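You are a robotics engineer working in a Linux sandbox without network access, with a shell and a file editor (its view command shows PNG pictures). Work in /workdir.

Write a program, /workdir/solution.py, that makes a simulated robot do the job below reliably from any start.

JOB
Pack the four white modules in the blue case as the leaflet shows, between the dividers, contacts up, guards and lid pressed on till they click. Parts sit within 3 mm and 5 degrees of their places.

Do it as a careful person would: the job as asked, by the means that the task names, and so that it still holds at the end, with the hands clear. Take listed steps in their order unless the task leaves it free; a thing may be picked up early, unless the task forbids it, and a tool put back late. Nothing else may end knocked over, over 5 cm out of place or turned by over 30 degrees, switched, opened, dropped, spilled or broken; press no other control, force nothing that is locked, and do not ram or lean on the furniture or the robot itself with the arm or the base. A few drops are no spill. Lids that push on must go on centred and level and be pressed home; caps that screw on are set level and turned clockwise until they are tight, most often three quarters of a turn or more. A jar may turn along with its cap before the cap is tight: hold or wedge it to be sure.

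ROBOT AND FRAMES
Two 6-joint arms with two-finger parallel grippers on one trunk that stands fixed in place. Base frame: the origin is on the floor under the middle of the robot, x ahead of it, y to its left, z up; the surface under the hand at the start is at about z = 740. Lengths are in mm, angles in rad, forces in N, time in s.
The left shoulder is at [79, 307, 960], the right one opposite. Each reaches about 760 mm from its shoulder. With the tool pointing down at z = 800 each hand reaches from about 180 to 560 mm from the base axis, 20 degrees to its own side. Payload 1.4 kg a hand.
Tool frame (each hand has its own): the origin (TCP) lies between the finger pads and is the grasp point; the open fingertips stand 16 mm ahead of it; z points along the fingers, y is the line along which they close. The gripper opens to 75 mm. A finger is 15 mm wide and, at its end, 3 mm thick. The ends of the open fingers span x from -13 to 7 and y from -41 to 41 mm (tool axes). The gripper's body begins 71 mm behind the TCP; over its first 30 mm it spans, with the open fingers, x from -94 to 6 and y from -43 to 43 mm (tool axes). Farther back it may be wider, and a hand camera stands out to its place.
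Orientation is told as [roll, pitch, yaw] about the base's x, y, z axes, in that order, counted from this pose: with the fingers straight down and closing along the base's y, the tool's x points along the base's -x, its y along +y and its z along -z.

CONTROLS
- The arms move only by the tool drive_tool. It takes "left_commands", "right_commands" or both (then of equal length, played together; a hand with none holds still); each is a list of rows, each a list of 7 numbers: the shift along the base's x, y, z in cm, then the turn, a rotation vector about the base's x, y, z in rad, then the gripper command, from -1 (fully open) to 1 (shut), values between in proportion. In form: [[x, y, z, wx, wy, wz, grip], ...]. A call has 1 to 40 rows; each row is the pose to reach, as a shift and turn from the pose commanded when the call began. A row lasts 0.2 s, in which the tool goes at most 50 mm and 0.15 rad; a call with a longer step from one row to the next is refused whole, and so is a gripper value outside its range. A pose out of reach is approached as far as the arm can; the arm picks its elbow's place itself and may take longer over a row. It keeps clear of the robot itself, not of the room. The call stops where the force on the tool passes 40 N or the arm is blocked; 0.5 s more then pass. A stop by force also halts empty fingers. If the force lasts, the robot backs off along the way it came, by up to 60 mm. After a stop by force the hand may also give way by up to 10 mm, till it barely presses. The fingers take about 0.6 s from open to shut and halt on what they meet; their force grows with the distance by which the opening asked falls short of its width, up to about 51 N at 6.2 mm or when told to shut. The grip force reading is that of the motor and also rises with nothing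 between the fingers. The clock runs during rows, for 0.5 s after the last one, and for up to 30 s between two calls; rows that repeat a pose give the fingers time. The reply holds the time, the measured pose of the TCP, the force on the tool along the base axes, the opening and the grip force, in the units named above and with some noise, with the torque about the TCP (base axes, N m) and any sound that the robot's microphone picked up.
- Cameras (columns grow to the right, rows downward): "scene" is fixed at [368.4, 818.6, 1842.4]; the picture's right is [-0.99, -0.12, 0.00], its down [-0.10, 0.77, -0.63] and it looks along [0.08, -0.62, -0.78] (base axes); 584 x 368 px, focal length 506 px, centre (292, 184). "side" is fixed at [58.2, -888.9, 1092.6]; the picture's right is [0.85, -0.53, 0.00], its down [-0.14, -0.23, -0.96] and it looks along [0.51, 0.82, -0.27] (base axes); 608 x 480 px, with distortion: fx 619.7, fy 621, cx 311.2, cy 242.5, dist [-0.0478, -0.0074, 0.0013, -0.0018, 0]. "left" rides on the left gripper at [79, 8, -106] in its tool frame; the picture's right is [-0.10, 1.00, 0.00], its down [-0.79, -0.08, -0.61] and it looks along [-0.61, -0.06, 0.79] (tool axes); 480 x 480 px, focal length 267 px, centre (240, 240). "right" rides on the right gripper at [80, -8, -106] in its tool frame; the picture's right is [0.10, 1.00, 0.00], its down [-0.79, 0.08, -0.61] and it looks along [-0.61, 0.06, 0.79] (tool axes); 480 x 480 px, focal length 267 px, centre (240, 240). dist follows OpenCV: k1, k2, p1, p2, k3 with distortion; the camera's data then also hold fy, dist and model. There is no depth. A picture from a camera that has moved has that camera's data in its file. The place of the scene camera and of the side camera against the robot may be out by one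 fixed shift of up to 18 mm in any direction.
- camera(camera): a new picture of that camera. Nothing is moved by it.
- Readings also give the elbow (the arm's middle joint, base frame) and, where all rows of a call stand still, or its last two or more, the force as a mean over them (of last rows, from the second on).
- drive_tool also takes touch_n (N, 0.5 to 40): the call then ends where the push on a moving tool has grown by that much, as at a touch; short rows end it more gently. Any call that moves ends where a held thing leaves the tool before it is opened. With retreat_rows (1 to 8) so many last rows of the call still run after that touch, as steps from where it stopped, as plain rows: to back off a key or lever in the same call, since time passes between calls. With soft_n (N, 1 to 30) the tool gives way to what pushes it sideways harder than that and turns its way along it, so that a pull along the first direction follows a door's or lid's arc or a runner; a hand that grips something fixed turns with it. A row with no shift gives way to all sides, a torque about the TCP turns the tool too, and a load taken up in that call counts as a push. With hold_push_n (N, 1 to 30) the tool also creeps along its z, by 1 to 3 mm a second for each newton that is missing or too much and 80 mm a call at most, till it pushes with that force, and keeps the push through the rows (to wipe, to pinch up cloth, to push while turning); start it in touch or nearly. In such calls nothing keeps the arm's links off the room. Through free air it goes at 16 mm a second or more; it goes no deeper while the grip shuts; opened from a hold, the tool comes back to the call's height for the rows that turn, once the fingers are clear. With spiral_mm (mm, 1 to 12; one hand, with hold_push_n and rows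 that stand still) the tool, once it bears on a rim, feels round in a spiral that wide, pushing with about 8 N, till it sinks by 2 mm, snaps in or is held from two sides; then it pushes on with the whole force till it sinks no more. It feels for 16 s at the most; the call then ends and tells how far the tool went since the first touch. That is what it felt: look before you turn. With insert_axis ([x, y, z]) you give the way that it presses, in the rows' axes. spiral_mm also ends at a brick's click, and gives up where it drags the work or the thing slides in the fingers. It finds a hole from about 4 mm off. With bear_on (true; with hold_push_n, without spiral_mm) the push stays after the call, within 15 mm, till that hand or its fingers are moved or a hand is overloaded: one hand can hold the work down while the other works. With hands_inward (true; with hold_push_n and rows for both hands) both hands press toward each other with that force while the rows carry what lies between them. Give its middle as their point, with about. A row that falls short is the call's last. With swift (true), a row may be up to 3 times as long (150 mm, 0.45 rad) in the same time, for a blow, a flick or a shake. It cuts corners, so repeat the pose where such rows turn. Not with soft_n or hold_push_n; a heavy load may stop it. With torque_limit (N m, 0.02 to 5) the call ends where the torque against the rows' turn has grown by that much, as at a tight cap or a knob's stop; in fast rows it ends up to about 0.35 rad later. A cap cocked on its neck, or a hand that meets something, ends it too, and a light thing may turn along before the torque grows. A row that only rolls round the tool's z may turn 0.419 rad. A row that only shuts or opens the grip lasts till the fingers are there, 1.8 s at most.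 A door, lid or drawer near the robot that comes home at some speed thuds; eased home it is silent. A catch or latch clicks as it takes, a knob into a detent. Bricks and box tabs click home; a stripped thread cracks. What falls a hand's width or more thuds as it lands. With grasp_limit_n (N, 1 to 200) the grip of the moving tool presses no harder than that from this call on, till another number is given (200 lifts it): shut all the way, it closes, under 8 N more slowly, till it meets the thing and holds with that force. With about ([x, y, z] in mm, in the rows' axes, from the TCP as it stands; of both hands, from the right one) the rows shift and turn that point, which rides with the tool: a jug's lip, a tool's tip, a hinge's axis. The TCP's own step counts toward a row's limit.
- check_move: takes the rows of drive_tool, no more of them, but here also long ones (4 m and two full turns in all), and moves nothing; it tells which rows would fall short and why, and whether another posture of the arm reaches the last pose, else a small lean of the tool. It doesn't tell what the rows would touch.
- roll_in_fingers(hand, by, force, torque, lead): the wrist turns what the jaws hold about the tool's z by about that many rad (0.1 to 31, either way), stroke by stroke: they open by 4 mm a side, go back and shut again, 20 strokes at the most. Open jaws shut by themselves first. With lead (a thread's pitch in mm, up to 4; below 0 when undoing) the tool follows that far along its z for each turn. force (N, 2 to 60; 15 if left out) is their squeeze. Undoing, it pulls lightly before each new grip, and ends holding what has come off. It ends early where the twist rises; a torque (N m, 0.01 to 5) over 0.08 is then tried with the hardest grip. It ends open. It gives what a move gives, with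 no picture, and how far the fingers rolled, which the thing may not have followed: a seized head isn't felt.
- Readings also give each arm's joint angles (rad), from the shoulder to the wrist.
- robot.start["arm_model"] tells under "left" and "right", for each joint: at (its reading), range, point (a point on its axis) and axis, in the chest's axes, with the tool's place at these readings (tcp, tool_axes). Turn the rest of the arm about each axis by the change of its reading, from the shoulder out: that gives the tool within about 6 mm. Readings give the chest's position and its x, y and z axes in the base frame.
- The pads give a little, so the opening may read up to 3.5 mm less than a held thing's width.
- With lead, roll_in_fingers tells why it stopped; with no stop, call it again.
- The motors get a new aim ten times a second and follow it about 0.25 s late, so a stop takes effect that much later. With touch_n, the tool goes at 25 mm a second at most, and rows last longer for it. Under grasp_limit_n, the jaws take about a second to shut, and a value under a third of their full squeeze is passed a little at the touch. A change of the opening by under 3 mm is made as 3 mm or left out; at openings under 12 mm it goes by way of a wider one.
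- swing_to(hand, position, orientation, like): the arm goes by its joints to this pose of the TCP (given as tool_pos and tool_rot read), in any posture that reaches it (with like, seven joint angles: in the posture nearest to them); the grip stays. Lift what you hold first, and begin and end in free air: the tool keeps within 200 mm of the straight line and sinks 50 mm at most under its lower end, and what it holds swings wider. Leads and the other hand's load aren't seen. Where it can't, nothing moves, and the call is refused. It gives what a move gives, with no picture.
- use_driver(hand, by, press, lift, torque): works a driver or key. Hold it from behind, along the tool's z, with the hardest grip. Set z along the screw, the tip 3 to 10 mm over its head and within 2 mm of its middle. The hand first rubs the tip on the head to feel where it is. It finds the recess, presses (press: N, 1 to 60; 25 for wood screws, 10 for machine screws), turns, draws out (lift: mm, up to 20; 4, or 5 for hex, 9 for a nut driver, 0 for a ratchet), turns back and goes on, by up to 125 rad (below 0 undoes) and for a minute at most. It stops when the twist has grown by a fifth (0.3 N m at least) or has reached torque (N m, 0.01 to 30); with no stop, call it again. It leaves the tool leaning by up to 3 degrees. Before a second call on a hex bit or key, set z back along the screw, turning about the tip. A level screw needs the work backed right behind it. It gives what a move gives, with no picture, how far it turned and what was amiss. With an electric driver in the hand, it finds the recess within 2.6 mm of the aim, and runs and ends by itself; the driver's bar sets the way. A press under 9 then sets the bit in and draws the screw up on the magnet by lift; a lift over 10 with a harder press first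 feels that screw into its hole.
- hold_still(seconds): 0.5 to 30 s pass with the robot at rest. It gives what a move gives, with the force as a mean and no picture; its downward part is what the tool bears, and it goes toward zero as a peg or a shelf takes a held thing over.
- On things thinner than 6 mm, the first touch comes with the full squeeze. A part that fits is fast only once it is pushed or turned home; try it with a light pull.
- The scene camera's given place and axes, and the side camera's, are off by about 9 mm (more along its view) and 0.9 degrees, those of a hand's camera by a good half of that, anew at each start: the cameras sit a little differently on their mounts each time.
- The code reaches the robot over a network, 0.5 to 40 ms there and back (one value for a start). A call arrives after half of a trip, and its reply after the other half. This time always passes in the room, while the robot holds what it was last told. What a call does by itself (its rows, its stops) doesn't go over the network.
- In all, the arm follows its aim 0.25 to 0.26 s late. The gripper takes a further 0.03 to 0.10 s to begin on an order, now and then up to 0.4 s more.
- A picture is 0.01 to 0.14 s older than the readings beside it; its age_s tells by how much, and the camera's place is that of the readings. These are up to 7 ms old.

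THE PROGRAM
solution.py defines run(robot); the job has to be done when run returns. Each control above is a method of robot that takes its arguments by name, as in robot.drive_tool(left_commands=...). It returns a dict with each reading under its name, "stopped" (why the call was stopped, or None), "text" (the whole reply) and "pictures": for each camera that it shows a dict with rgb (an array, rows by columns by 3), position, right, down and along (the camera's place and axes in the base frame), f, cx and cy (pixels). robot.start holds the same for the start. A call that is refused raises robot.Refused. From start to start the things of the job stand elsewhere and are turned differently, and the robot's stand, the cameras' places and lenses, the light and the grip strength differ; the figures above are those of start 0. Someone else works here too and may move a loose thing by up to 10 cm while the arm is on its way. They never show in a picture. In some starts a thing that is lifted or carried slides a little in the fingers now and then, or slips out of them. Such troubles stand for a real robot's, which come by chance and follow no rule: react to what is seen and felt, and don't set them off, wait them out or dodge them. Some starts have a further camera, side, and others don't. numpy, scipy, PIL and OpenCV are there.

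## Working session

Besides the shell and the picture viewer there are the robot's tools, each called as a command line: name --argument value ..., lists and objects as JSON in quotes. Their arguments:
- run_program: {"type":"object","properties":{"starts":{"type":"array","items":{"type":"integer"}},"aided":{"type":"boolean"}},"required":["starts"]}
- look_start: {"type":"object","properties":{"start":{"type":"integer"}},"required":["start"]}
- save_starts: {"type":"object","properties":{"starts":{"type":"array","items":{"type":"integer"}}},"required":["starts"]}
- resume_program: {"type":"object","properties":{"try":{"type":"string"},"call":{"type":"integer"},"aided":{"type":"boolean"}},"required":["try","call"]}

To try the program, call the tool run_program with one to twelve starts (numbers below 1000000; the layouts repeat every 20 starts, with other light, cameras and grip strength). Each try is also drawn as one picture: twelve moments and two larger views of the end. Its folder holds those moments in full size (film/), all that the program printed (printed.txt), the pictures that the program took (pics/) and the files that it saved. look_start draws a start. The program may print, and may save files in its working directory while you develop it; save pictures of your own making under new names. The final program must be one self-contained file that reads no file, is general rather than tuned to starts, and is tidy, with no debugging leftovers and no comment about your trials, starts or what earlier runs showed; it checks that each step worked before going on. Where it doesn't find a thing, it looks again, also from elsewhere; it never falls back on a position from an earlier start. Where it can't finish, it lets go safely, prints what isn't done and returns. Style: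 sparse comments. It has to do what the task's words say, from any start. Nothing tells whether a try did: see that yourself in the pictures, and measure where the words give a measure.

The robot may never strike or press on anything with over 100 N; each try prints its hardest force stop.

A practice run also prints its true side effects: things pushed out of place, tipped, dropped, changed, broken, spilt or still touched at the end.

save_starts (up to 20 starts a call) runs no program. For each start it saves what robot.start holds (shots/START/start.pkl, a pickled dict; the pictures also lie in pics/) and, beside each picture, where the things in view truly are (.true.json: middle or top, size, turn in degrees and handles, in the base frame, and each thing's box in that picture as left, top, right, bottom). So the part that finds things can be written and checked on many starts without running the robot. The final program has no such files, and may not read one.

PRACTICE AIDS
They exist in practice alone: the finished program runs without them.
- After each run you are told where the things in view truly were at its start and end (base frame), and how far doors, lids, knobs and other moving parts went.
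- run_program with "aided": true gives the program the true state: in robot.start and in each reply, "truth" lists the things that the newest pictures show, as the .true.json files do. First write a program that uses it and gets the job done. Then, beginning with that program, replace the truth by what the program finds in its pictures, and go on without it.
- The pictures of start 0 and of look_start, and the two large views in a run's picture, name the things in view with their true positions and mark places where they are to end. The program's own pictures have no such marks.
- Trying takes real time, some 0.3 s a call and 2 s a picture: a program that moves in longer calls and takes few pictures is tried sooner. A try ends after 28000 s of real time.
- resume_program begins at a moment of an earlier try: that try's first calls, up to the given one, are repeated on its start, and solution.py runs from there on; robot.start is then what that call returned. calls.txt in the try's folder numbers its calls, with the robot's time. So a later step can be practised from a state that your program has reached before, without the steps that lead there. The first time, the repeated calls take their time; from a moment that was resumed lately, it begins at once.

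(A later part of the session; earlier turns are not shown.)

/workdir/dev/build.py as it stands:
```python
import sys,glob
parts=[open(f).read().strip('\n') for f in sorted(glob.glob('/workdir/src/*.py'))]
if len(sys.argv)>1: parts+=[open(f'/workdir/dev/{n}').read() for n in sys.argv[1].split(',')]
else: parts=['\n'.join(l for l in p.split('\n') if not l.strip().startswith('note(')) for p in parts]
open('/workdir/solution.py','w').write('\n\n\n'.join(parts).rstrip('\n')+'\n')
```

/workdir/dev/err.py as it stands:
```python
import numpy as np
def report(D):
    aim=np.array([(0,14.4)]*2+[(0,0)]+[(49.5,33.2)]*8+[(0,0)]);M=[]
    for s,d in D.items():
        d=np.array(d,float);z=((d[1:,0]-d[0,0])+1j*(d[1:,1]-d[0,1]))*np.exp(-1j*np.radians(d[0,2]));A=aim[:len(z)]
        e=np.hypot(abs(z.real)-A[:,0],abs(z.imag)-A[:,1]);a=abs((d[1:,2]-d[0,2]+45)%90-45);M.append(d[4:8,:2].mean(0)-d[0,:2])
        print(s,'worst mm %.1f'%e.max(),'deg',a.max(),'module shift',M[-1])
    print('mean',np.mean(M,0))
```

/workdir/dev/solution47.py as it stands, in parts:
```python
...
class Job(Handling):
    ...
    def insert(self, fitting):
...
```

```bash
cd /workdir && cmp solution.py dev/solution47.py && cat > /tmp/m.py <<'EOF'
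import sys;sys.path.insert(0,'/workdir/dev')
from err import report
report({
268:[(366,-10,-92),(380,-10,88),(352,-9,88),(365,-9,-1),(334,42,88),(400,39,87),(330,-59,88),(396,-58,88),(330,-59,88),(334,42,-92),(400,39,87),(396,-58,-92),(366,-10,88)],
270:[(370,3,-89),(384,3,-89),(355,3,90),(369,3,1),(336,-46,90),(401,52,91),(335,53,90),(402,-45,90),(335,53,-89),(401,52,-89),(336,-46,-89),(402,-45,-90),(370,3,91)],
271:[(348,-23,-92),(334,-23,-92),(362,-24,88),(348,-23,178),(379,-73,-92),(316,28,88),(314,-70,88),(381,26,88),(316,28,88),(381,26,-92),(379,-73,-92),(314,-70,-92),(348,-23,-92)],
272:[(390,-11,-91),(377,-10,89),(405,-11,89),(391,-10,178),(355,-58,89),(423,-61,89),(424,38,89),(358,40,89),(424,38,-91),(423,-61,-91),(355,-58,-91),(358,40,-91),(390,-11,-91)],
273:[(360,-28,-100),(374,-31,-100),(346,-26,80),(360,-28,-10),(399,15,80),(336,27,80),(319,-70,80),(384,-82,80),(399,15,-99),(336,27,-100),(319,-70,-99),(384,-82,80),(360,-28,-100)],
274:[(369,38,-98),(355,40,82),(383,36,82),(369,38,172),(394,-16,81),(328,-6,81),(407,84,81),(342,92,82),(394,-16,-99),(342,92,-98),(328,-6,-98),(407,84,81),(369,38,-99)],
275:[(339,-22,-90),(324,-21,-90),(353,-22,-90),(339,-21,179),(371,-71,90),(306,-69,90),(371,27,90),(306,30,-90),(371,-71,90),(306,30,-90),(306,-69,-90),(371,27,90),(339,-22,90)],
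277:[(352,-19,-90),(366,-19,90),(337,-19,90),(352,-20,0),(384,-68,90),(318,32,91),(383,30,90),(319,-69,90),(318,32,-90),(319,-69,-90),(383,30,-90),(384,-68,90),(352,-19,-90)],
278:[(395,-36,-90),(409,-36,-90),(380,-35,90),(395,-36,179),(360,-87,90),(428,12,89),(361,15,90),(427,-87,89),(360,-87,89),(361,15,-91),(428,12,-91),(427,-87,89),(395,-36,-90)],
279:[(370,-1,-88),(356,-1,92),(384,-1,92),(370,-1,-179),(338,-51,91),(336,47,91),(405,-49,91),(401,49,91),(405,-49,-89),(401,49,-89),(338,-51,-89),(336,47,-89),(370,-1,91)],
})
EOF
python3 /tmp/m.py; for s in 268 269 270 271 272 273 274 275 276 277 278 279; do echo $s $(awk '$NF=="swing_to"{printf "%s ",$1}' runs/047_start$s/calls.txt); done; cat dev/near.py
```

```text
268 worst mm 3.0 deg 1.0 module shift [-1.  1.]
270 worst mm 2.3 deg 1.0 module shift [-1.5  0.5]
271 worst mm 2.0 deg 0.0 module shift [-0.5   0.75]
272 worst mm 2.1 deg 1.0 module shift [0.   0.75]
273 worst mm 2.3 deg 1.0 module shift [-0.5  0.5]
274 worst mm 2.4 deg 1.0 module shift [-1.25  0.5 ]
275 worst mm 2.5 deg 1.0 module shift [-0.5   1.25]
277 worst mm 2.3 deg 1.0 module shift [-1.    0.25]
278 worst mm 2.3 deg 1.0 module shift [-1.   -0.75]
279 worst mm 1.0 deg 1.0 module shift [0. 0.]
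mean [-0.725  0.475]
268 1 2
269 1 2
270 1 2
271 1 2 41 42 60 62 132 136
272 1 2 613 616 764 765
273 1 2
274 1 2 629 632
275 1 2
276 1 2 43 46 206 215
277 1 2
278 1 2
279 1 2
import sys,glob
from PIL import Image,ImageDraw
rows=[]
for spec in sys.argv[1:]:
    run,call=spec.split(':');call=int(call)
    C=[l.split() for l in open(f'/workdir/runs/{run}/calls.txt')];cams=[int(c[0]) for c in C if c[-1]=='camera']
    P=[p for p in sorted(glob.glob(f'/workdir/runs/{run}/pics/*.png'),key=lambda p:int(p.split('/')[-1].split('_')[0])) if not p.split('/')[-1].startswith('000')]
    k=sum(c<call for c in cams);print(run,len(cams),len(P),' '.join(c[0]+':'+c[1]+c[3][0] for c in C[call-14:call+6]))
    rows.append([(cams[i],P[i]) for i in range(k-2,k+3)])
S=300;W=Image.new('RGB',(5*S,len(rows)*S))
for j,r in enumerate(rows):
    for i,(c,p) in enumerate(r):
        im=Image.open(p).convert('RGB').resize((S,S));ImageDraw.Draw(im).text((4,4),f'{sys.argv[1+j]} call {c} '+p.split('_')[-1][:-4],fill=(255,255,0));W.paste(im,(i*S,j*S))
W.save('/workdir/view/a.png')
```

View /workdir/runs/047_start269/film.png

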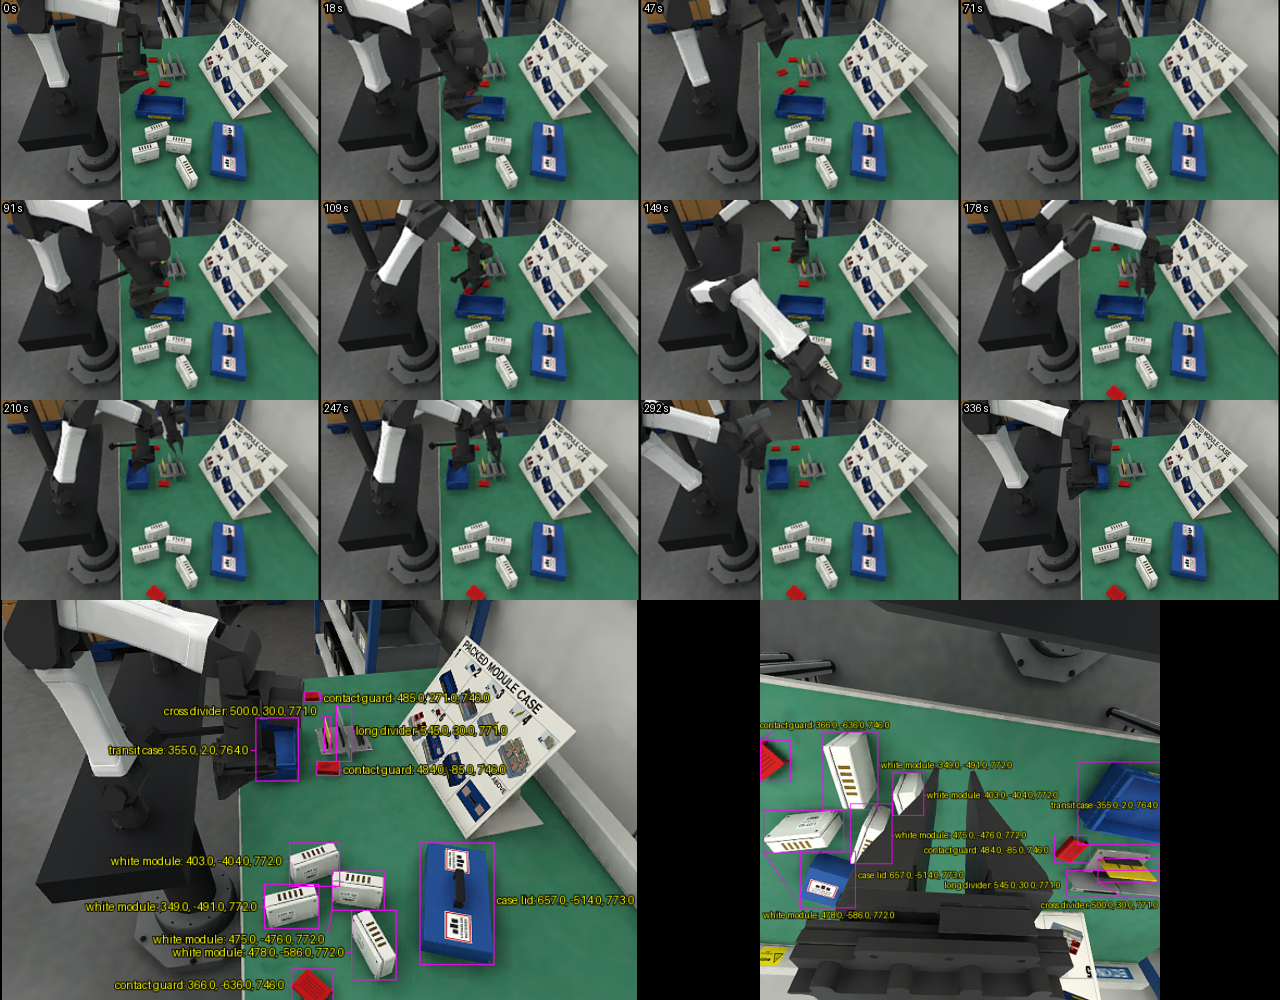

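View /workdir/runs/047_start276/film.png

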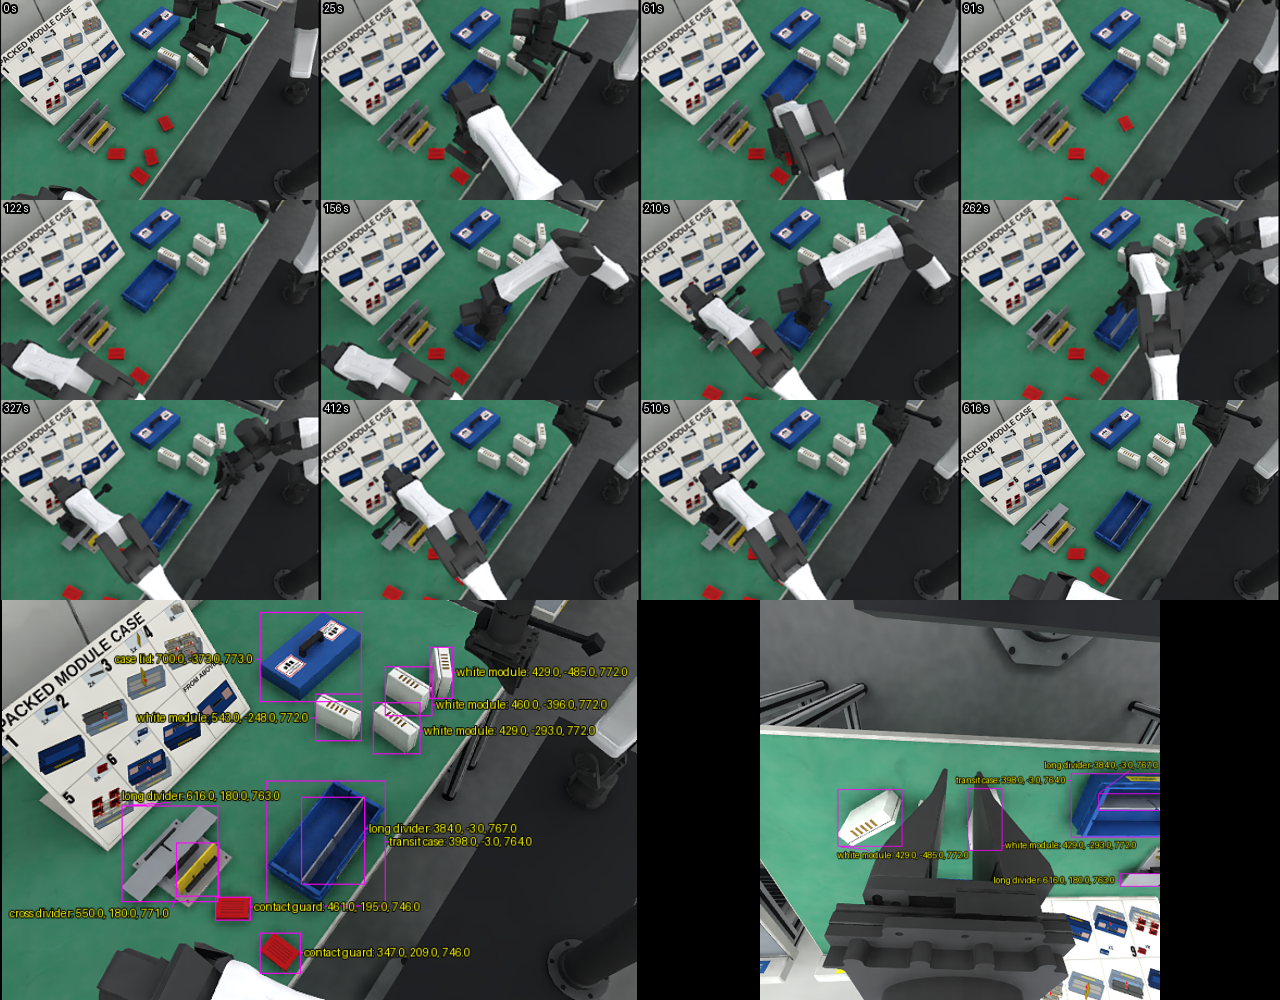

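```bash
cd /workdir && sed -n 120,187p runs/047_start269/calls.txt | awk '{printf "%s:%s%s ",$1,$2,substr($4,1,1)}'; echo; python3 dev/near.py 047_start269:178 047_start276:190 047_start276:215 047_start276:235; sed -n 160,260p runs/047_start276/calls.txt | awk '{printf "%s:%s%s ",$1,$2,substr($4,1,1)}'; ls runs/047_start269/pics | tail -30
```

```text
120:219.5d 121:220.6d 122:221.8d 123:222.9d 124:224.0d 125:225.2d 126:226.3d 127:229.4d 128:230.3d 129:231.7d 130:233.0d 131:234.4d 132:235.7d 133:237.0d 134:238.4d 135:239.9d 136:241.3d 137:242.8d 138:244.2d 139:245.5d 140:246.8d 141:248.2d 142:249.5d 143:250.9d 144:252.2d 145:253.6d 146:254.9d 147:256.4d 148:257.7d 149:259.0d 150:260.2d 151:261.1d 152:262.1d 153:263.4d 154:267.0d 155:275.8d 156:280.1d 157:284.2d 158:284.2c 159:284.3c 160:292.4d 161:296.2d 162:297.6d 163:298.9d 164:300.2d 165:301.6d 166:302.9d 167:304.3d 168:305.6d 169:307.0d 170:308.3d 171:309.7d 172:311.0d 173:312.4d 174:313.5d 175:314.9d 176:316.2d 177:322.2d 178:322.2c 179:324.1d 180:325.4d 181:326.5d 182:327.7d 183:329.4d 184:329.4c 185:333.6d 186:334.7d 187:336.0d 
047_start269 34 34 165:301.6d 166:302.9d 167:304.3d 168:305.6d 169:307.0d 170:308.3d 171:309.7d 172:311.0d 173:312.4d 174:313.5d 175:314.9d 176:316.2d 177:322.2d 178:322.2c 179:324.1d 180:325.4d 181:326.5d 182:327.7d 183:329.4d 184:329.4c
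160:260.8c 161:262.5d 162:263.6d 163:264.7d 164:265.9d 165:267.0d 166:268.1d 167:269.2d 168:270.3d 169:271.6d 170:272.7d 171:272.7c 172:272.7c 173:274.7d 174:276.0d 175:277.3d 176:278.6d 177:280.0d 178:281.1d 179:282.2d 180:283.9d 181:283.9c 182:283.9c 183:293.2d 184:296.3d 185:296.3c 186:298.6d 187:298.6c 188:300.6d 189:301.7d 190:302.9d 191:304.0d 192:306.1d 193:307.0d 194:308.4d 195:309.7d 196:311.0d 197:312.3d 198:313.6d 199:315.0d 200:316.3d 201:317.6d 202:319.0d 203:320.6d 204:321.9d 205:323.8d 206:324.6s 207:325.7d 208:326.6d 209:327.5d 210:328.4d 211:329.8d 212:330.9d 213:332.0d 214:333.9d 215:334.6s 216:336.4d 217:336.4c 218:338.5d 219:338.5c 220:340.9d 221:342.1d 222:343.2d 223:345.3d 224:346.2d 225:347.4d 226:348.5d 227:350.2d 228:357.8d 229:362.1d 230:367.6d 231:367.6c 232:369.7d 233:369.7c 234:371.7d 235:372.9d 236:374.0d 237:375.2d 238:376.3d 239:378.4d 240:379.4d 241:380.5d 242:381.6d 243:383.3d 244:384.7d 245:390.8d 246:396.2d 247:396.3c 248:398.3d 249:398.3c 250:400.4d 251:401.6d 252:402.7d 253:403.8d 254:404.9d 255:407.1d 256:408.0d 257:409.1d 258:410.2d 259:411.9d 260:418.3d 080_right.json
080_right.png
089_right.json
089_right.png
092_left.json
092_left.png
094_left.json
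094_left.png
104_left.json
104_left.png
114_left.json
114_left.png
117_right.json
117_right.png
119_right.json
119_right.png
135_right.json
135_right.png
138_left.json
138_left.png
140_left.json
140_left.png
188_left.json
188_left.png
189_right.json
189_right.png
210_left.json
210_left.png
217_left.json
217_left.pngTraceback (most recent call last):
  File "/workdir/dev/near.py", line 9, in <module>
    rows.append([(cams[i],P[i]) for i in range(k-2,k+3)])
                  ~~~~^^^
IndexError: list index out of range
```

View /workdir/view/a.png

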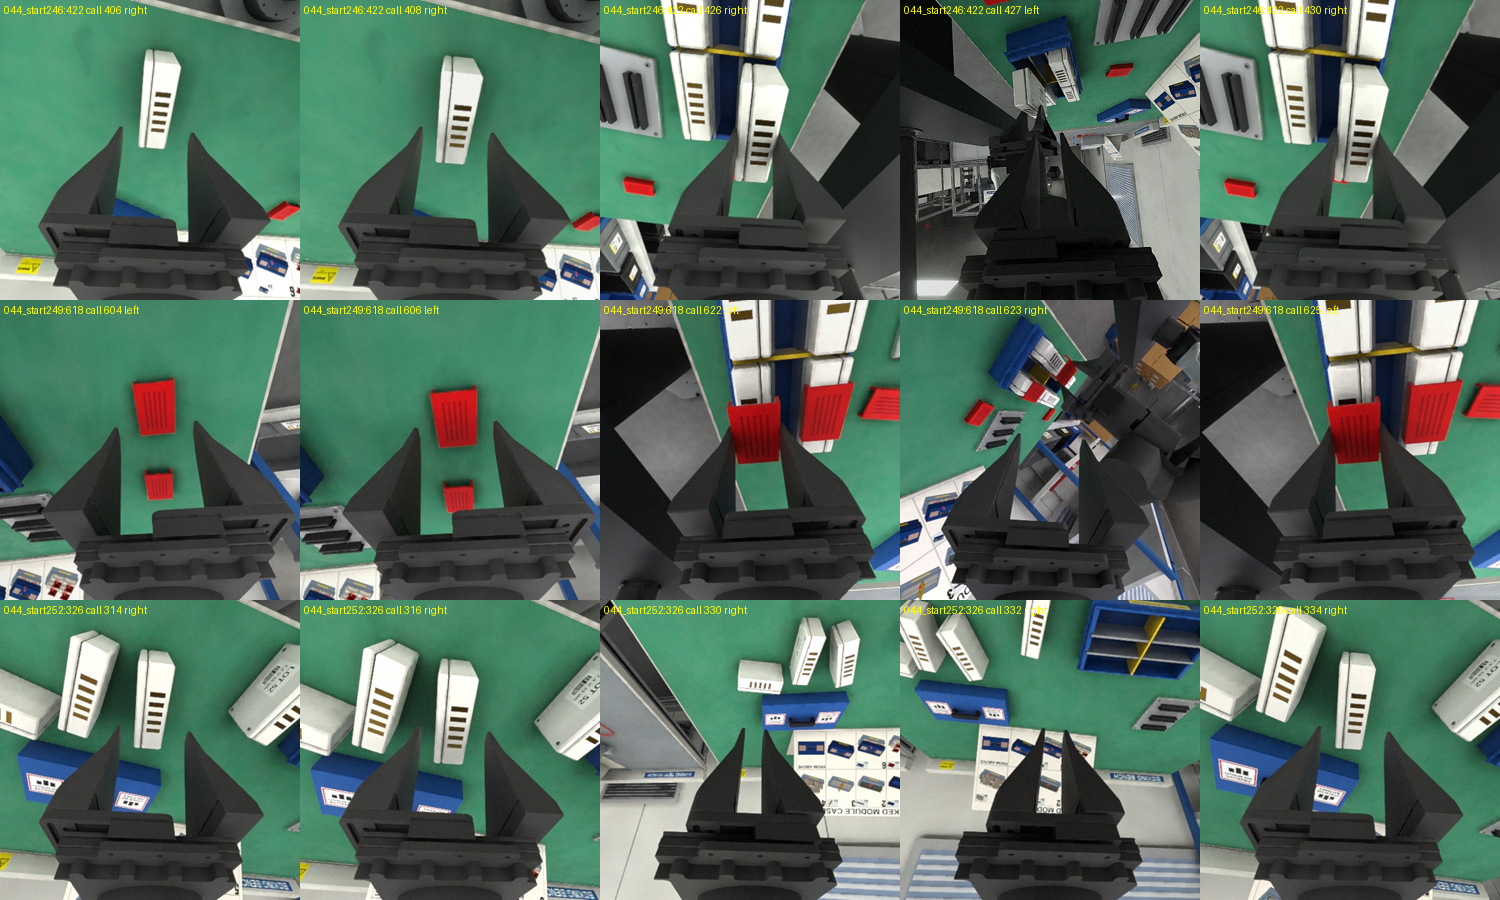

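```bash
cd /workdir && python3 dev/near.py 047_start269:158 047_start276:186 047_start276:218; cat dev/rec.py
```

```text
047_start269 34 34 145:253.6d 146:254.9d 147:256.4d 148:257.7d 149:259.0d 150:260.2d 151:261.1d 152:262.1d 153:263.4d 154:267.0d 155:275.8d 156:280.1d 157:284.2d 158:284.2c 159:284.3c 160:292.4d 161:296.2d 162:297.6d 163:298.9d 164:300.2d
047_start276 54 54 173:274.7d 174:276.0d 175:277.3d 176:278.6d 177:280.0d 178:281.1d 179:282.2d 180:283.9d 181:283.9c 182:283.9c 183:293.2d 184:296.3d 185:296.3c 186:298.6d 187:298.6c 188:300.6d 189:301.7d 190:302.9d 191:304.0d 192:306.1d
047_start276 54 54 205:323.8d 206:324.6s 207:325.7d 208:326.6d 209:327.5d 210:328.4d 211:329.8d 212:330.9d 213:332.0d 214:333.9d 215:334.6s 216:336.4d 217:336.4c 218:338.5d 219:338.5c 220:340.9d 221:342.1d 222:343.2d 223:345.3d 224:346.2d
import pickle,time,traceback
MILLI=np.repeat([1,1e3],3);LOG=[];SNAPS=[];NOTES=open('notes.txt','w');FITS=[]
def fmt(a):
    if isinstance(a,np.ndarray): return np.array2string(a,precision=2,suppress_small=True,max_line_width=250).replace('\n','')
    if isinstance(a,float): return '%.2f'%a
    if isinstance(a,(list,tuple)): return '['+' '.join(map(fmt,a))+']'
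    if isinstance(a,Thing): return a.shape.name
    return str(a)
def note(*a):
    print(len(LOG),*map(fmt,a),file=NOTES,flush=True)
class Rec:
    def __init__(s,r): s.r=r;s.Refused=r.Refused;s.start=r.start;s.n=0;s.f=open('log.pkl','wb');pickle.dump(r.start,s.f)
    def __getattr__(s,name):
        def call(**k):
            rep=getattr(s.r,name)(**k);e=dict(rep)
            if 'pictures' in e: e['pictures']={c:{**p,'rgb':cv2.imencode('.png',p['rgb'])[1]} for c,p in e['pictures'].items()}
            LOG.append(name);pickle.dump((name,k,e),s.f);s.f.flush()
            t=rep.get('text','')
            if rep.get('stopped'): note('STOPPED',rep['stopped'])
            for l in t.split('\n'):
                if any(w in l.lower() for w in('sound','heard','click','thud','slip','out of reach')): note('TEXT',l[:200])
            return rep
        return call
_fit=World.fit
def fit(s,view,*a):
    F=_fit(s,view,*a);FITS.append((view.call,view,F));del FITS[:-60];return F
World.fit=fit
_snap=World.snap
def snap(s,h):
    v=_snap(s,h);v.call=len(LOG);T=s.things;ref=lambda p:None if p is None else T.index(p) if p in T else p.side
    if SNAPS: pickle.dump((v.call,h.side,dict(doubt=s.filter.doubt[:s.filter.used,:s.filter.used].astype('f8'),front=s.front,things=[(ref(t.parent),t.local,t.known,t.sightings) for t in T],shapes=[[*NEXT,t.shape].index(t.shape) for t in T],
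        hands=[{**{k:getattr(h,k) for k in('q','errors','slack','width','seen_at')},'cam':h.camera.local,'held':ref(h.held)} for h in s.hands])),SNAPS[0]);SNAPS[0].flush()
    return v
World.snap=snap
_measure=World.measure
def measure(s,view,roots,**k):
    V=_measure(s,view,roots,**k);F=max([f[2] for f in FITS[-2:] if f[1] is view and len(f[2])==len(V)],key=share)
    bad=['%s%d/%d'%(t.shape.name[:2],f.hits,f.expected) for (t,v),f in zip(V.items(),F) if v is False and t.root is t]
    if bad: note('  miss',view.call,view.hand.side[0],*bad,k.get('least',''))
    return V
World.measure=measure
_run=run
def run(robot):
    t=time.time();SNAPS.append(open('states.pkl','wb'))
    try: _run(Rec(robot))
    except Exception: note(traceback.format_exc()[-900:]);print(traceback.format_exc()[-200:])
    note('real',time.time()-t,'cpu',time.process_time())
```

View /workdir/view/a.png

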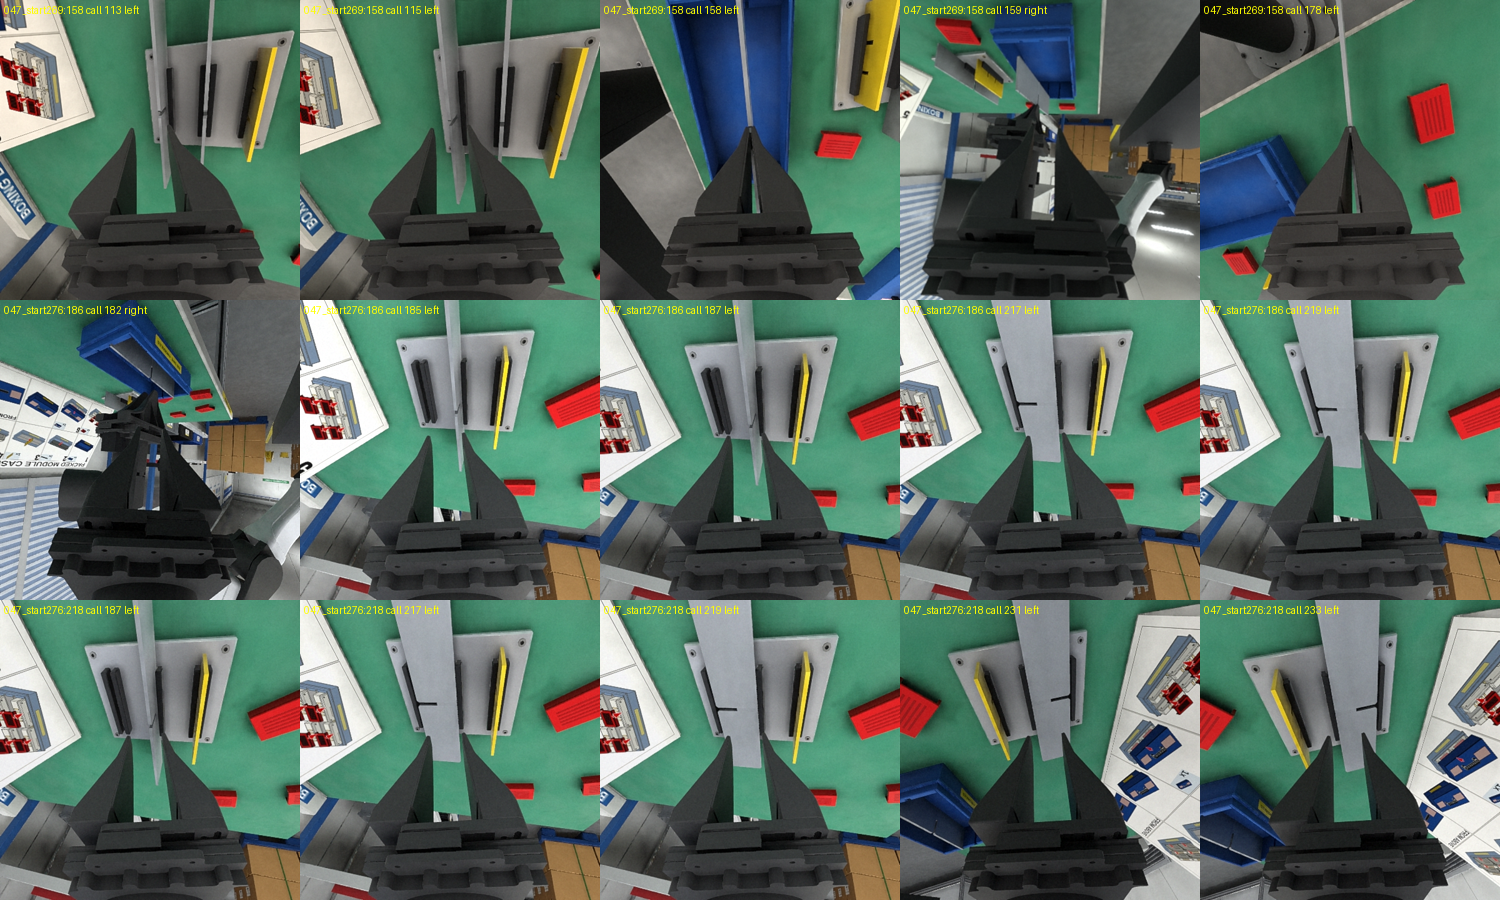

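```bash
cd /workdir && python3 dev/build.py rec.py
```

```text
(no output)
```

run_program --starts '[269,276]' --aided true

```text
start 269: the program ran to its end; ended at 1591 s after 1018 calls; force stops 0; side effects: none; picture: runs/048_start269/film.png
truly, at the start (base frame, mm): transit case middle [439.0, -265.0, 764.0], turned 165.0 degrees; long divider middle [545.0, 30.0, 771.0], turned -90.0 degrees; long divider middle [590.0, 30.0, 771.0], turned -90.0 degrees; cross divider middle [500.0, 30.0, 771.0], turned -90.0 degrees; white module middle [403.0, -404.0, 772.0], turned 14.0 degrees; white module middle [349.0, -491.0, 772.0], turned 7.0 degrees; white module middle [475.0, -476.0, 772.0], turned -19.0 degrees; white module middle [478.0, -586.0, 772.0], turned -75.0 degrees; contact guard middle [484.0, -85.0, 746.0], turned -15.0 degrees; contact guard middle [399.0, -133.0, 746.0], turned 37.0 degrees; contact guard middle [379.0, 29.0, 746.0], turned 21.0 degrees; contact guard middle [456.0, 142.0, 746.0], turned -10.0 degrees; case lid middle [657.0, -514.0, 773.0], turned -111.0 degrees
truly, at the end (base frame, mm): transit case middle [353.0, 1.0, 764.0], turned 84.0 degrees; long divider middle [339.0, 3.0, 767.0], turned -96.0 degrees; long divider middle [367.0, 1.0, 767.0], turned 84.0 degrees; cross divider middle [353.0, 2.0, 767.0], turned -6.0 degrees; white module middle [314.0, -44.0, 776.0], turned 84.0 degrees; white module middle [390.0, 49.0, 776.0], turned 84.0 degrees; white module middle [380.0, -50.0, 776.0], turned 84.0 degrees; white module middle [324.0, 55.0, 776.0], turned 84.0 degrees; contact guard middle [324.0, 55.0, 805.0], turned 84.0 degrees; contact guard middle [314.0, -44.0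, 805.0], turned -96.0 degrees; contact guard middle [390.0, 49.0, 805.0], turned -96.0 degrees; case lid middle [353.0, 1.0, 812.0], turned -96.0 degrees
The case is packed and its lid has clicked.

start 276: the program ran to its end; ended at 1114 s after 736 calls; force stops 0; side effects: none; picture: runs/048_start276/film.png
truly, at the start (base frame, mm): transit case middle [532.0, -99.0, 764.0], turned -90.0 degrees; long divider middle [595.0, 180.0, 771.0], turned -90.0 degrees; long divider middle [640.0, 180.0, 771.0], turned -90.0 degrees; cross divider middle [550.0, 180.0, 771.0], turned -90.0 degrees; white module middle [543.0, -248.0, 772.0], turned 3.0 degrees; white module middle [429.0, -293.0, 772.0], turned -8.0 degrees; white module middle [460.0, -396.0, 772.0], turned -6.0 degrees; white module middle [429.0, -485.0, 772.0], turned 124.0 degrees; contact guard middle [387.0, -2.0, 746.0], turned -29.0 degrees; contact guard middle [356.0, 134.0, 746.0], turned -38.0 degrees; contact guard middle [347.0, 209.0, 746.0], turned -2.0 degrees; contact guard middle [461.0, 195.0, 746.0], turned 35.0 degrees; case lid middle [700.0, -373.0, 773.0], turned -94.0 degrees
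truly, at the end (base frame, mm): transit case middle [396.0, -5.0, 764.0], turned -89.0 degrees; long divider middle [381.0, -5.0, 767.0], turned 91.0 degrees; long divider middle [410.0, -4.0, 767.0], turned 91.0 degrees; cross divider middle [396.0, -5.0, 767.0], turned -179.0 degrees; white module middle [361.0, 44.0, 776.0], turned 91.0 degrees; white module middle [426.0, 46.0, 776.0], turned 91.0 degrees; white module middle [363.0, -55.0, 776.0], turned 91.0 degrees; white module middle [429.0, -54.0, 776.0], turned -89.0 degrees; contact guard middle [426.0, 46.0, 805.0], turned -89.0 degrees; contact guard middle [363.0, -55.0, 805.0], turned -89.0 degrees; contact guard middle [429.0, -54.0, 805.0], turned -89.0 degrees; contact guard middle [361.0, 44.0, 805.0], turned -89.0 degrees; case lid middle [396.0, -5.0, 812.0], turned -89.0 degrees
The case is packed and its lid has clicked.
```

```bash
cd /workdir && cp dev/solution47.py solution.py; grep -v " tug \| near \| aligned \| push " runs/048_start269/notes.txt | cut -c1-170 | head -150
```

```text
20   miss 20 l mo59/110 0.77
28 SLIDE right [[ 421.1  -278.28   -0.3 ] [ 383.05 -206.64   -1.01] [ 345.    -45.     -1.72]] [guard guard]
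28 ASIDE guard left [369.86  18.54] [368. 270.] [0. 0. 0.]
41 pick error [ 0.5  -0.3  -0.74  0.    0.   -0.  ] 1.44
51 SLIDE right [[ 421.49 -280.55   -0.3 ] [ 383.24 -207.78   -1.01] [ 345.    -45.     -1.72]] [guard]
51 ASIDE guard right [ 387.45 -147.05] [ 328. -650.] [0. 0. 0.]
63 pick error [-0.35 -0.26  0.94 -0.01  0.   -0.  ] 1.71
75 SLIDE right [[ 417.45 -282.16   -0.31] [ 336.23 -143.58   -1.72] [ 345.     -5.     -1.72]] [guard]
75 ASIDE guard left [451.64 124.16] [488. 250.] [0. 0. 0.]
88 pick error [ 0.58  0.    1.59 -0.01  0.01  0.  ] 1.22
98 SLIDE right [[ 417.26 -281.73   -0.31] [ 336.13 -143.37   -1.72] [ 345.     -5.     -1.72]] []
109 pick error [-0.69  0.19  0.05  0.    0.   -0.  ] 1.22
115 PACK long divider left [581.97   6.39 748.26] [-0.22 -0.43  3.08]
129 pick error [-0.72  1.39  0.77 -0.01  0.    0.  ] 0.85
155 watch [ 0.17 -0.52  2.5   0.56  0.83 -0.84]
158 hover [-4.07  3.13 60.7  12.43 16.87  8.01]
172 in True [-1.45  0.82 37.58 16.47 -1.59  0.31]
177 down -0.00 [-0.74  0.81  0.53  6.94  5.01  0.03]
179 pushed 0 [-1.48  1.88 -0.09  8.78  5.3  -0.21]
184 seated 1.00 [-0.13  0.04  1.29  9.28 -0.65 -0.35]
184 PACK long divider left [538.21   5.77 747.99] [ 0.24 -0.28 -0.03]
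196 pick error [ 0.5  -1.22  0.01  0.    0.   -0.01] 0.97
250 hover [ 0.77 -1.54 63.06 -0.76 13.73 -2.28]
269 in True [ 0.3  -0.08 35.23  8.63 13.39 -3.31]
274 down 0.00 [ 1.81  0.52  0.72  9.25  2.38 -2.59]
275 pushed 0 [ 1.75  0.45  0.67  9.08  2.52 -2.59]
280 seated 1.00 [  0.12  -0.74   1.18 -31.29   1.04   4.37]
280 PACK cross divider left [494.03   6.69 748.61] [ 0.14 -0.14 -0.01]
291 pick error [ 0.42 -1.22  0.32  0.01  0.01  0.  ] 0.94
330 hover [ 1.16  2.24 63.21  6.11 -1.11  4.42]
345 in True [-0.87  0.75 37.86  7.3  10.43 -0.26]
381 in True [-0.55  1.52 14.65 11.61 11.26  1.98]
383 down 0.00 [ 1.32  0.15  0.74  1.25 -2.11  3.71]
384 pushed 0 [ 1.19  0.52  0.09  2.95 -1.43  3.82]
389 seated 0.93 [ 0.43  0.13  0.84 -3.19 -2.11  1.9 ]
389 PACK module right [ 443.23 -496.58  739.97] [0. 0. 0.]
402 pick error [ 0.49  0.27 -0.12  0.   -0.    0.  ] 1.15
404 STOPPED stopped in row 13 (right hand): the held thing left the tool; the commanded pose is now the measured one
404 MISHAP the right arm did not get to its aim
404 DROPPED module [ 442.85 -494.89  830.5 ]
409 stance 1 [ 454.93 -461.63] 129 131
409 stance 2 [ 431.85 -467.19] 52 119
411 TURN 0 0 right [ 453.54 -462.  ] [ 408. -290.] [ 0.  0. -1.]
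424 pick error [ 0.29 -1.08 -0.13 -0.01 -0.    0.01] 1.24
438 TURN 0 2 right [ 403.35 -292.46] [ 368. -270.] [-0.64  0.   -0.77]
449 pick error [ 0.33 -0.33 -0.53  0.   -0.   -0.  ] 1.84
464 TURN 2 3 right [ 365.57 -268.62] [ 488. -250.] [-0.64  0.   -0.77]
480 pick error [-0.42 -1.25 -0.15  0.    0.   -0.  ] 2.48
493 contacts 64.10 1.0306364 1.0148015 0.74
493 FLIP
495 TURN 1 2 right [ 486.52 -250.89] [ 368. -290.] [ 0.64  0.   -0.77]
506 pick error [ 1.18 -1.3   1.56  0.    0.   -0.  ] 1.33
520 contacts 0 1.3270704 0.8962159 0.27
522 TURN 2 3 right [ 366.14 -291.45] [ 488. -250.] [-0.64  0.   -0.77]
534 pick error [ 0.05  0.6   0.49  0.   -0.01  0.  ] 1.99
547 contacts 64.10 0.8298962 0.8130384 0.74
549 PACK module right [ 486.06 -250.3   739.84] [0. 0. 0.]
561 pick error [-0.48  0.84  0.58 -0.01  0.    0.  ] 1.46
562 watch [ 0.34 -0.12  2.51  0.09  1.03  0.63]
565 hover [  0.44   0.71  58.61   2.88 -16.12   5.37]
577 in True [-0.55  1.19 37.7   8.72 16.23  0.65]
580 down 0.00 [ 0.81  0.14 -0.88  1.28  7.02  0.62]
581 pushed 0 [ 1.02  0.84 -2.11  3.2   7.77 -0.39]
586 seated 0.96 [ 0.41  0.18  0.17 -6.68 -2.17  0.35]
586 PACK module right [ 374.77 -417.25  740.25] [0. 0. 0.]
598 pick error [ 0.32  1.44  0.66 -0.01  0.    0.  ] 1.82
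601 watch [ 0.55 -0.49  2.64  0.23  1.25 -0.3 ]
604 hover [ -1.37   5.65  62.12  11.39  10.97 -10.79]
618 in True [-1.72  1.02 38.33  0.49 16.66  5.72]
621 down 0.00 [ 1.16 -0.07  0.57  1.37 12.55  5.71]
622 pushed 0 [ 1.04  0.53 -0.36  3.87 12.91  5.71]
627 seated 0.93 [ 0.27  0.16  0.56 -3.92  0.52  1.88]
627 PACK module right [ 316.56 -507.57  740.18] [ 0.   -0.14  0.  ]
638 pick error [ 1.21  1.45  2.55 -0.01  0.01 -0.  ] 1.99
639 STOPPED stopped in row 7 (right hand): the held thing left the tool; the commanded pose is now the measured one
639 MISHAP the right arm did not get to its aim
639 DROPPED module [ 316.77 -504.85  796.6 ]
644 stance 0 [ 313.61 -506.38] 100 102
644 stance 2 [ 297.62 -506.4 ] 65 95
644 contacts 64.10 0.78843373 0.7687637 0.89
646 PACK module right [ 313.33 -505.94  740.  ] [ 0.   -0.14  0.  ]
657 pick error [ 0.09 -0.42 -0.71  0.   -0.   -0.  ] 2.01
661 hover [-14.32   2.79  61.67  21.91  53.92 -16.24]
678 in True [-0.01  1.23 37.42 11.94  1.93 -2.21]
681 down 0.00 [ 1.07  0.51  0.    9.76 -1.5  -3.59]
682 pushed 0 [ 0.65  0.85 -0.94 10.97 -0.07 -3.57]
687 seated 0.90 [ 0.31 -0.09  0.32  3.74  0.77 -4.53]
687 PACK module right [ 441.52 -608.97  740.14] [ 0.   -0.14  0.  ]
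697 pick error [-0.91  0.45  2.03 -0.   -0.01 -0.  ] 0.92
700 watch [-0.01 -0.51  2.42  0.87  0.8  -1.03]
703 hover [-3.54  0.22 59.84  3.07 16.43  2.52]
722 in True [-0.91  0.57 37.8   1.55 18.76 -1.69]
727 down 0.00 [-0.17  0.09 -0.05 -5.72  4.86 -1.71]
728 pushed 0 [-0.37  0.19 -0.31 -5.36  5.54 -1.71]
733 seated 0.98 [ 0.24 -0.07  0.3   2.87  7.84 -1.36]
733 PACK guard right [ 327.34 -655.41  740.21] [0. 0. 0.]
746 pick error [ 0.55  0.31 -0.19  0.    0.   -0.  ] 1.09
750 hover [ -4.68   0.59  24.36  16.28  10.   -13.57]
762 in True [-0.51  0.52  7.11  2.74  8.89  4.01]
767 down 0.70 [-0.45  0.47 -0.17  1.45  7.38  4.01]
770 TEXT heard: snap
770 pushed 1 [-0.33  1.14 -1.55  4.75  6.59  4.07]
775 seated 0.98 [-0.15 -0.07  1.31  2.71  8.74 -2.86]
775 PACK guard left [370.66 267.49 740.01] [0. 0. 0.]
789 pick error [1.44 0.48 1.51 0.   0.01 0.  ] 1.97
791 watch [-0.08 -0.53  2.39  0.91  0.73 -1.15]
794 hover [ 0.34  0.12 26.93 -4.21 -1.56 -0.02]
806 in True [ 0.84 -0.71  5.5  -7.53 -4.46  2.03]
811 down 0.95 [ 0.93 -0.71  0.76 -5.72 -3.49  1.08]
815 TEXT heard: snap
815 pushed 1 [ 0.54 -1.04 -0.98 -6.46 -2.59  1.08]
820 seated 0.96 [ 0.62 -0.41  1.04  1.19  0.36 -3.53]
820 PACK guard left [491.11 246.88 739.89] [0. 0. 0.]
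834 pick error [ 1.15 -0.44  1.43 -0.01  0.01  0.  ] 1.20
837 hover [ -0.38  -4.52  20.56 -24.46   8.04   1.62]
855 in True [ -0.33  -1.12   5.82 -11.86  20.22  -4.24]
860 down 0.75 [-0.46 -1.31  0.51 -1.41 12.66 -4.2 ]
863 TEXT heard: snap
863 pushed 1 [-0.29 -1.36 -0.66 -2.6  12.43 -4.2 ]
868 seated 0.97 [-0.25 -0.4   0.58 -0.86  5.55  0.57]
868 PACK guard right [ 472.26 -108.03  739.73] [0. 0. 0.]
882 pick error [ 0.64 -1.15  1.87  0.    0.    0.  ] 1.09
883 watch [ 0.42 -0.72  2.43  0.81  1.19 -1.07]
886 hover [-4.57 -0.34 20.78 11.37 50.64 -1.2 ]
905 in False [ 0.09  0.37  9.41 -5.25 -1.81 -2.42]
923 in True [-0.6   1.    3.42  7.17 13.05 -1.61]
928 down 0.70 [-0.34  0.88  0.85  1.7   1.88 -1.64]
932 TEXT heard: snap
932 pushed 1 [-0.46  1.95 -2.5   6.97  1.46 -1.55]
937 seated 0.96 [-0.02  0.77  1.3  -2.13  3.04  0.09]
937 RAKE 0 [[ 623.05 -545.88    1.16] [ 547.45 -500.34    1.16] [ 471.85 -454.81    1.16]] [-0.63 -0.63 -1.48]
947 PACK lid right [ 479.5  -462.34  740.08] [0. 0. 0.]
957 pick error [ 1.16  0.39  1.9  -0.01  0.   -0.  ] 1.31
960 hover [-0.03  0.9  41.81  9.01  8.88 -1.5 ]
976 in True [-0.91  1.78 26.52  7.33  1.52 -1.22]
1001 in True [ 0.54  1.42  3.64  7.29 -5.43  1.28]
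1005 down 0.00 [  2.37   1.3    0.48   8.27 -11.2    1.28]
1009 TEXT heard: snap
1009 pushed 1 [  2.59   3.05  -3.07  16.11 -11.98   1.19]
1014 seated 0.90 [ 0.3   0.34  1.51  6.37 -5.31 -3.45]
1018 real 1698.72 cpu 158.05
```

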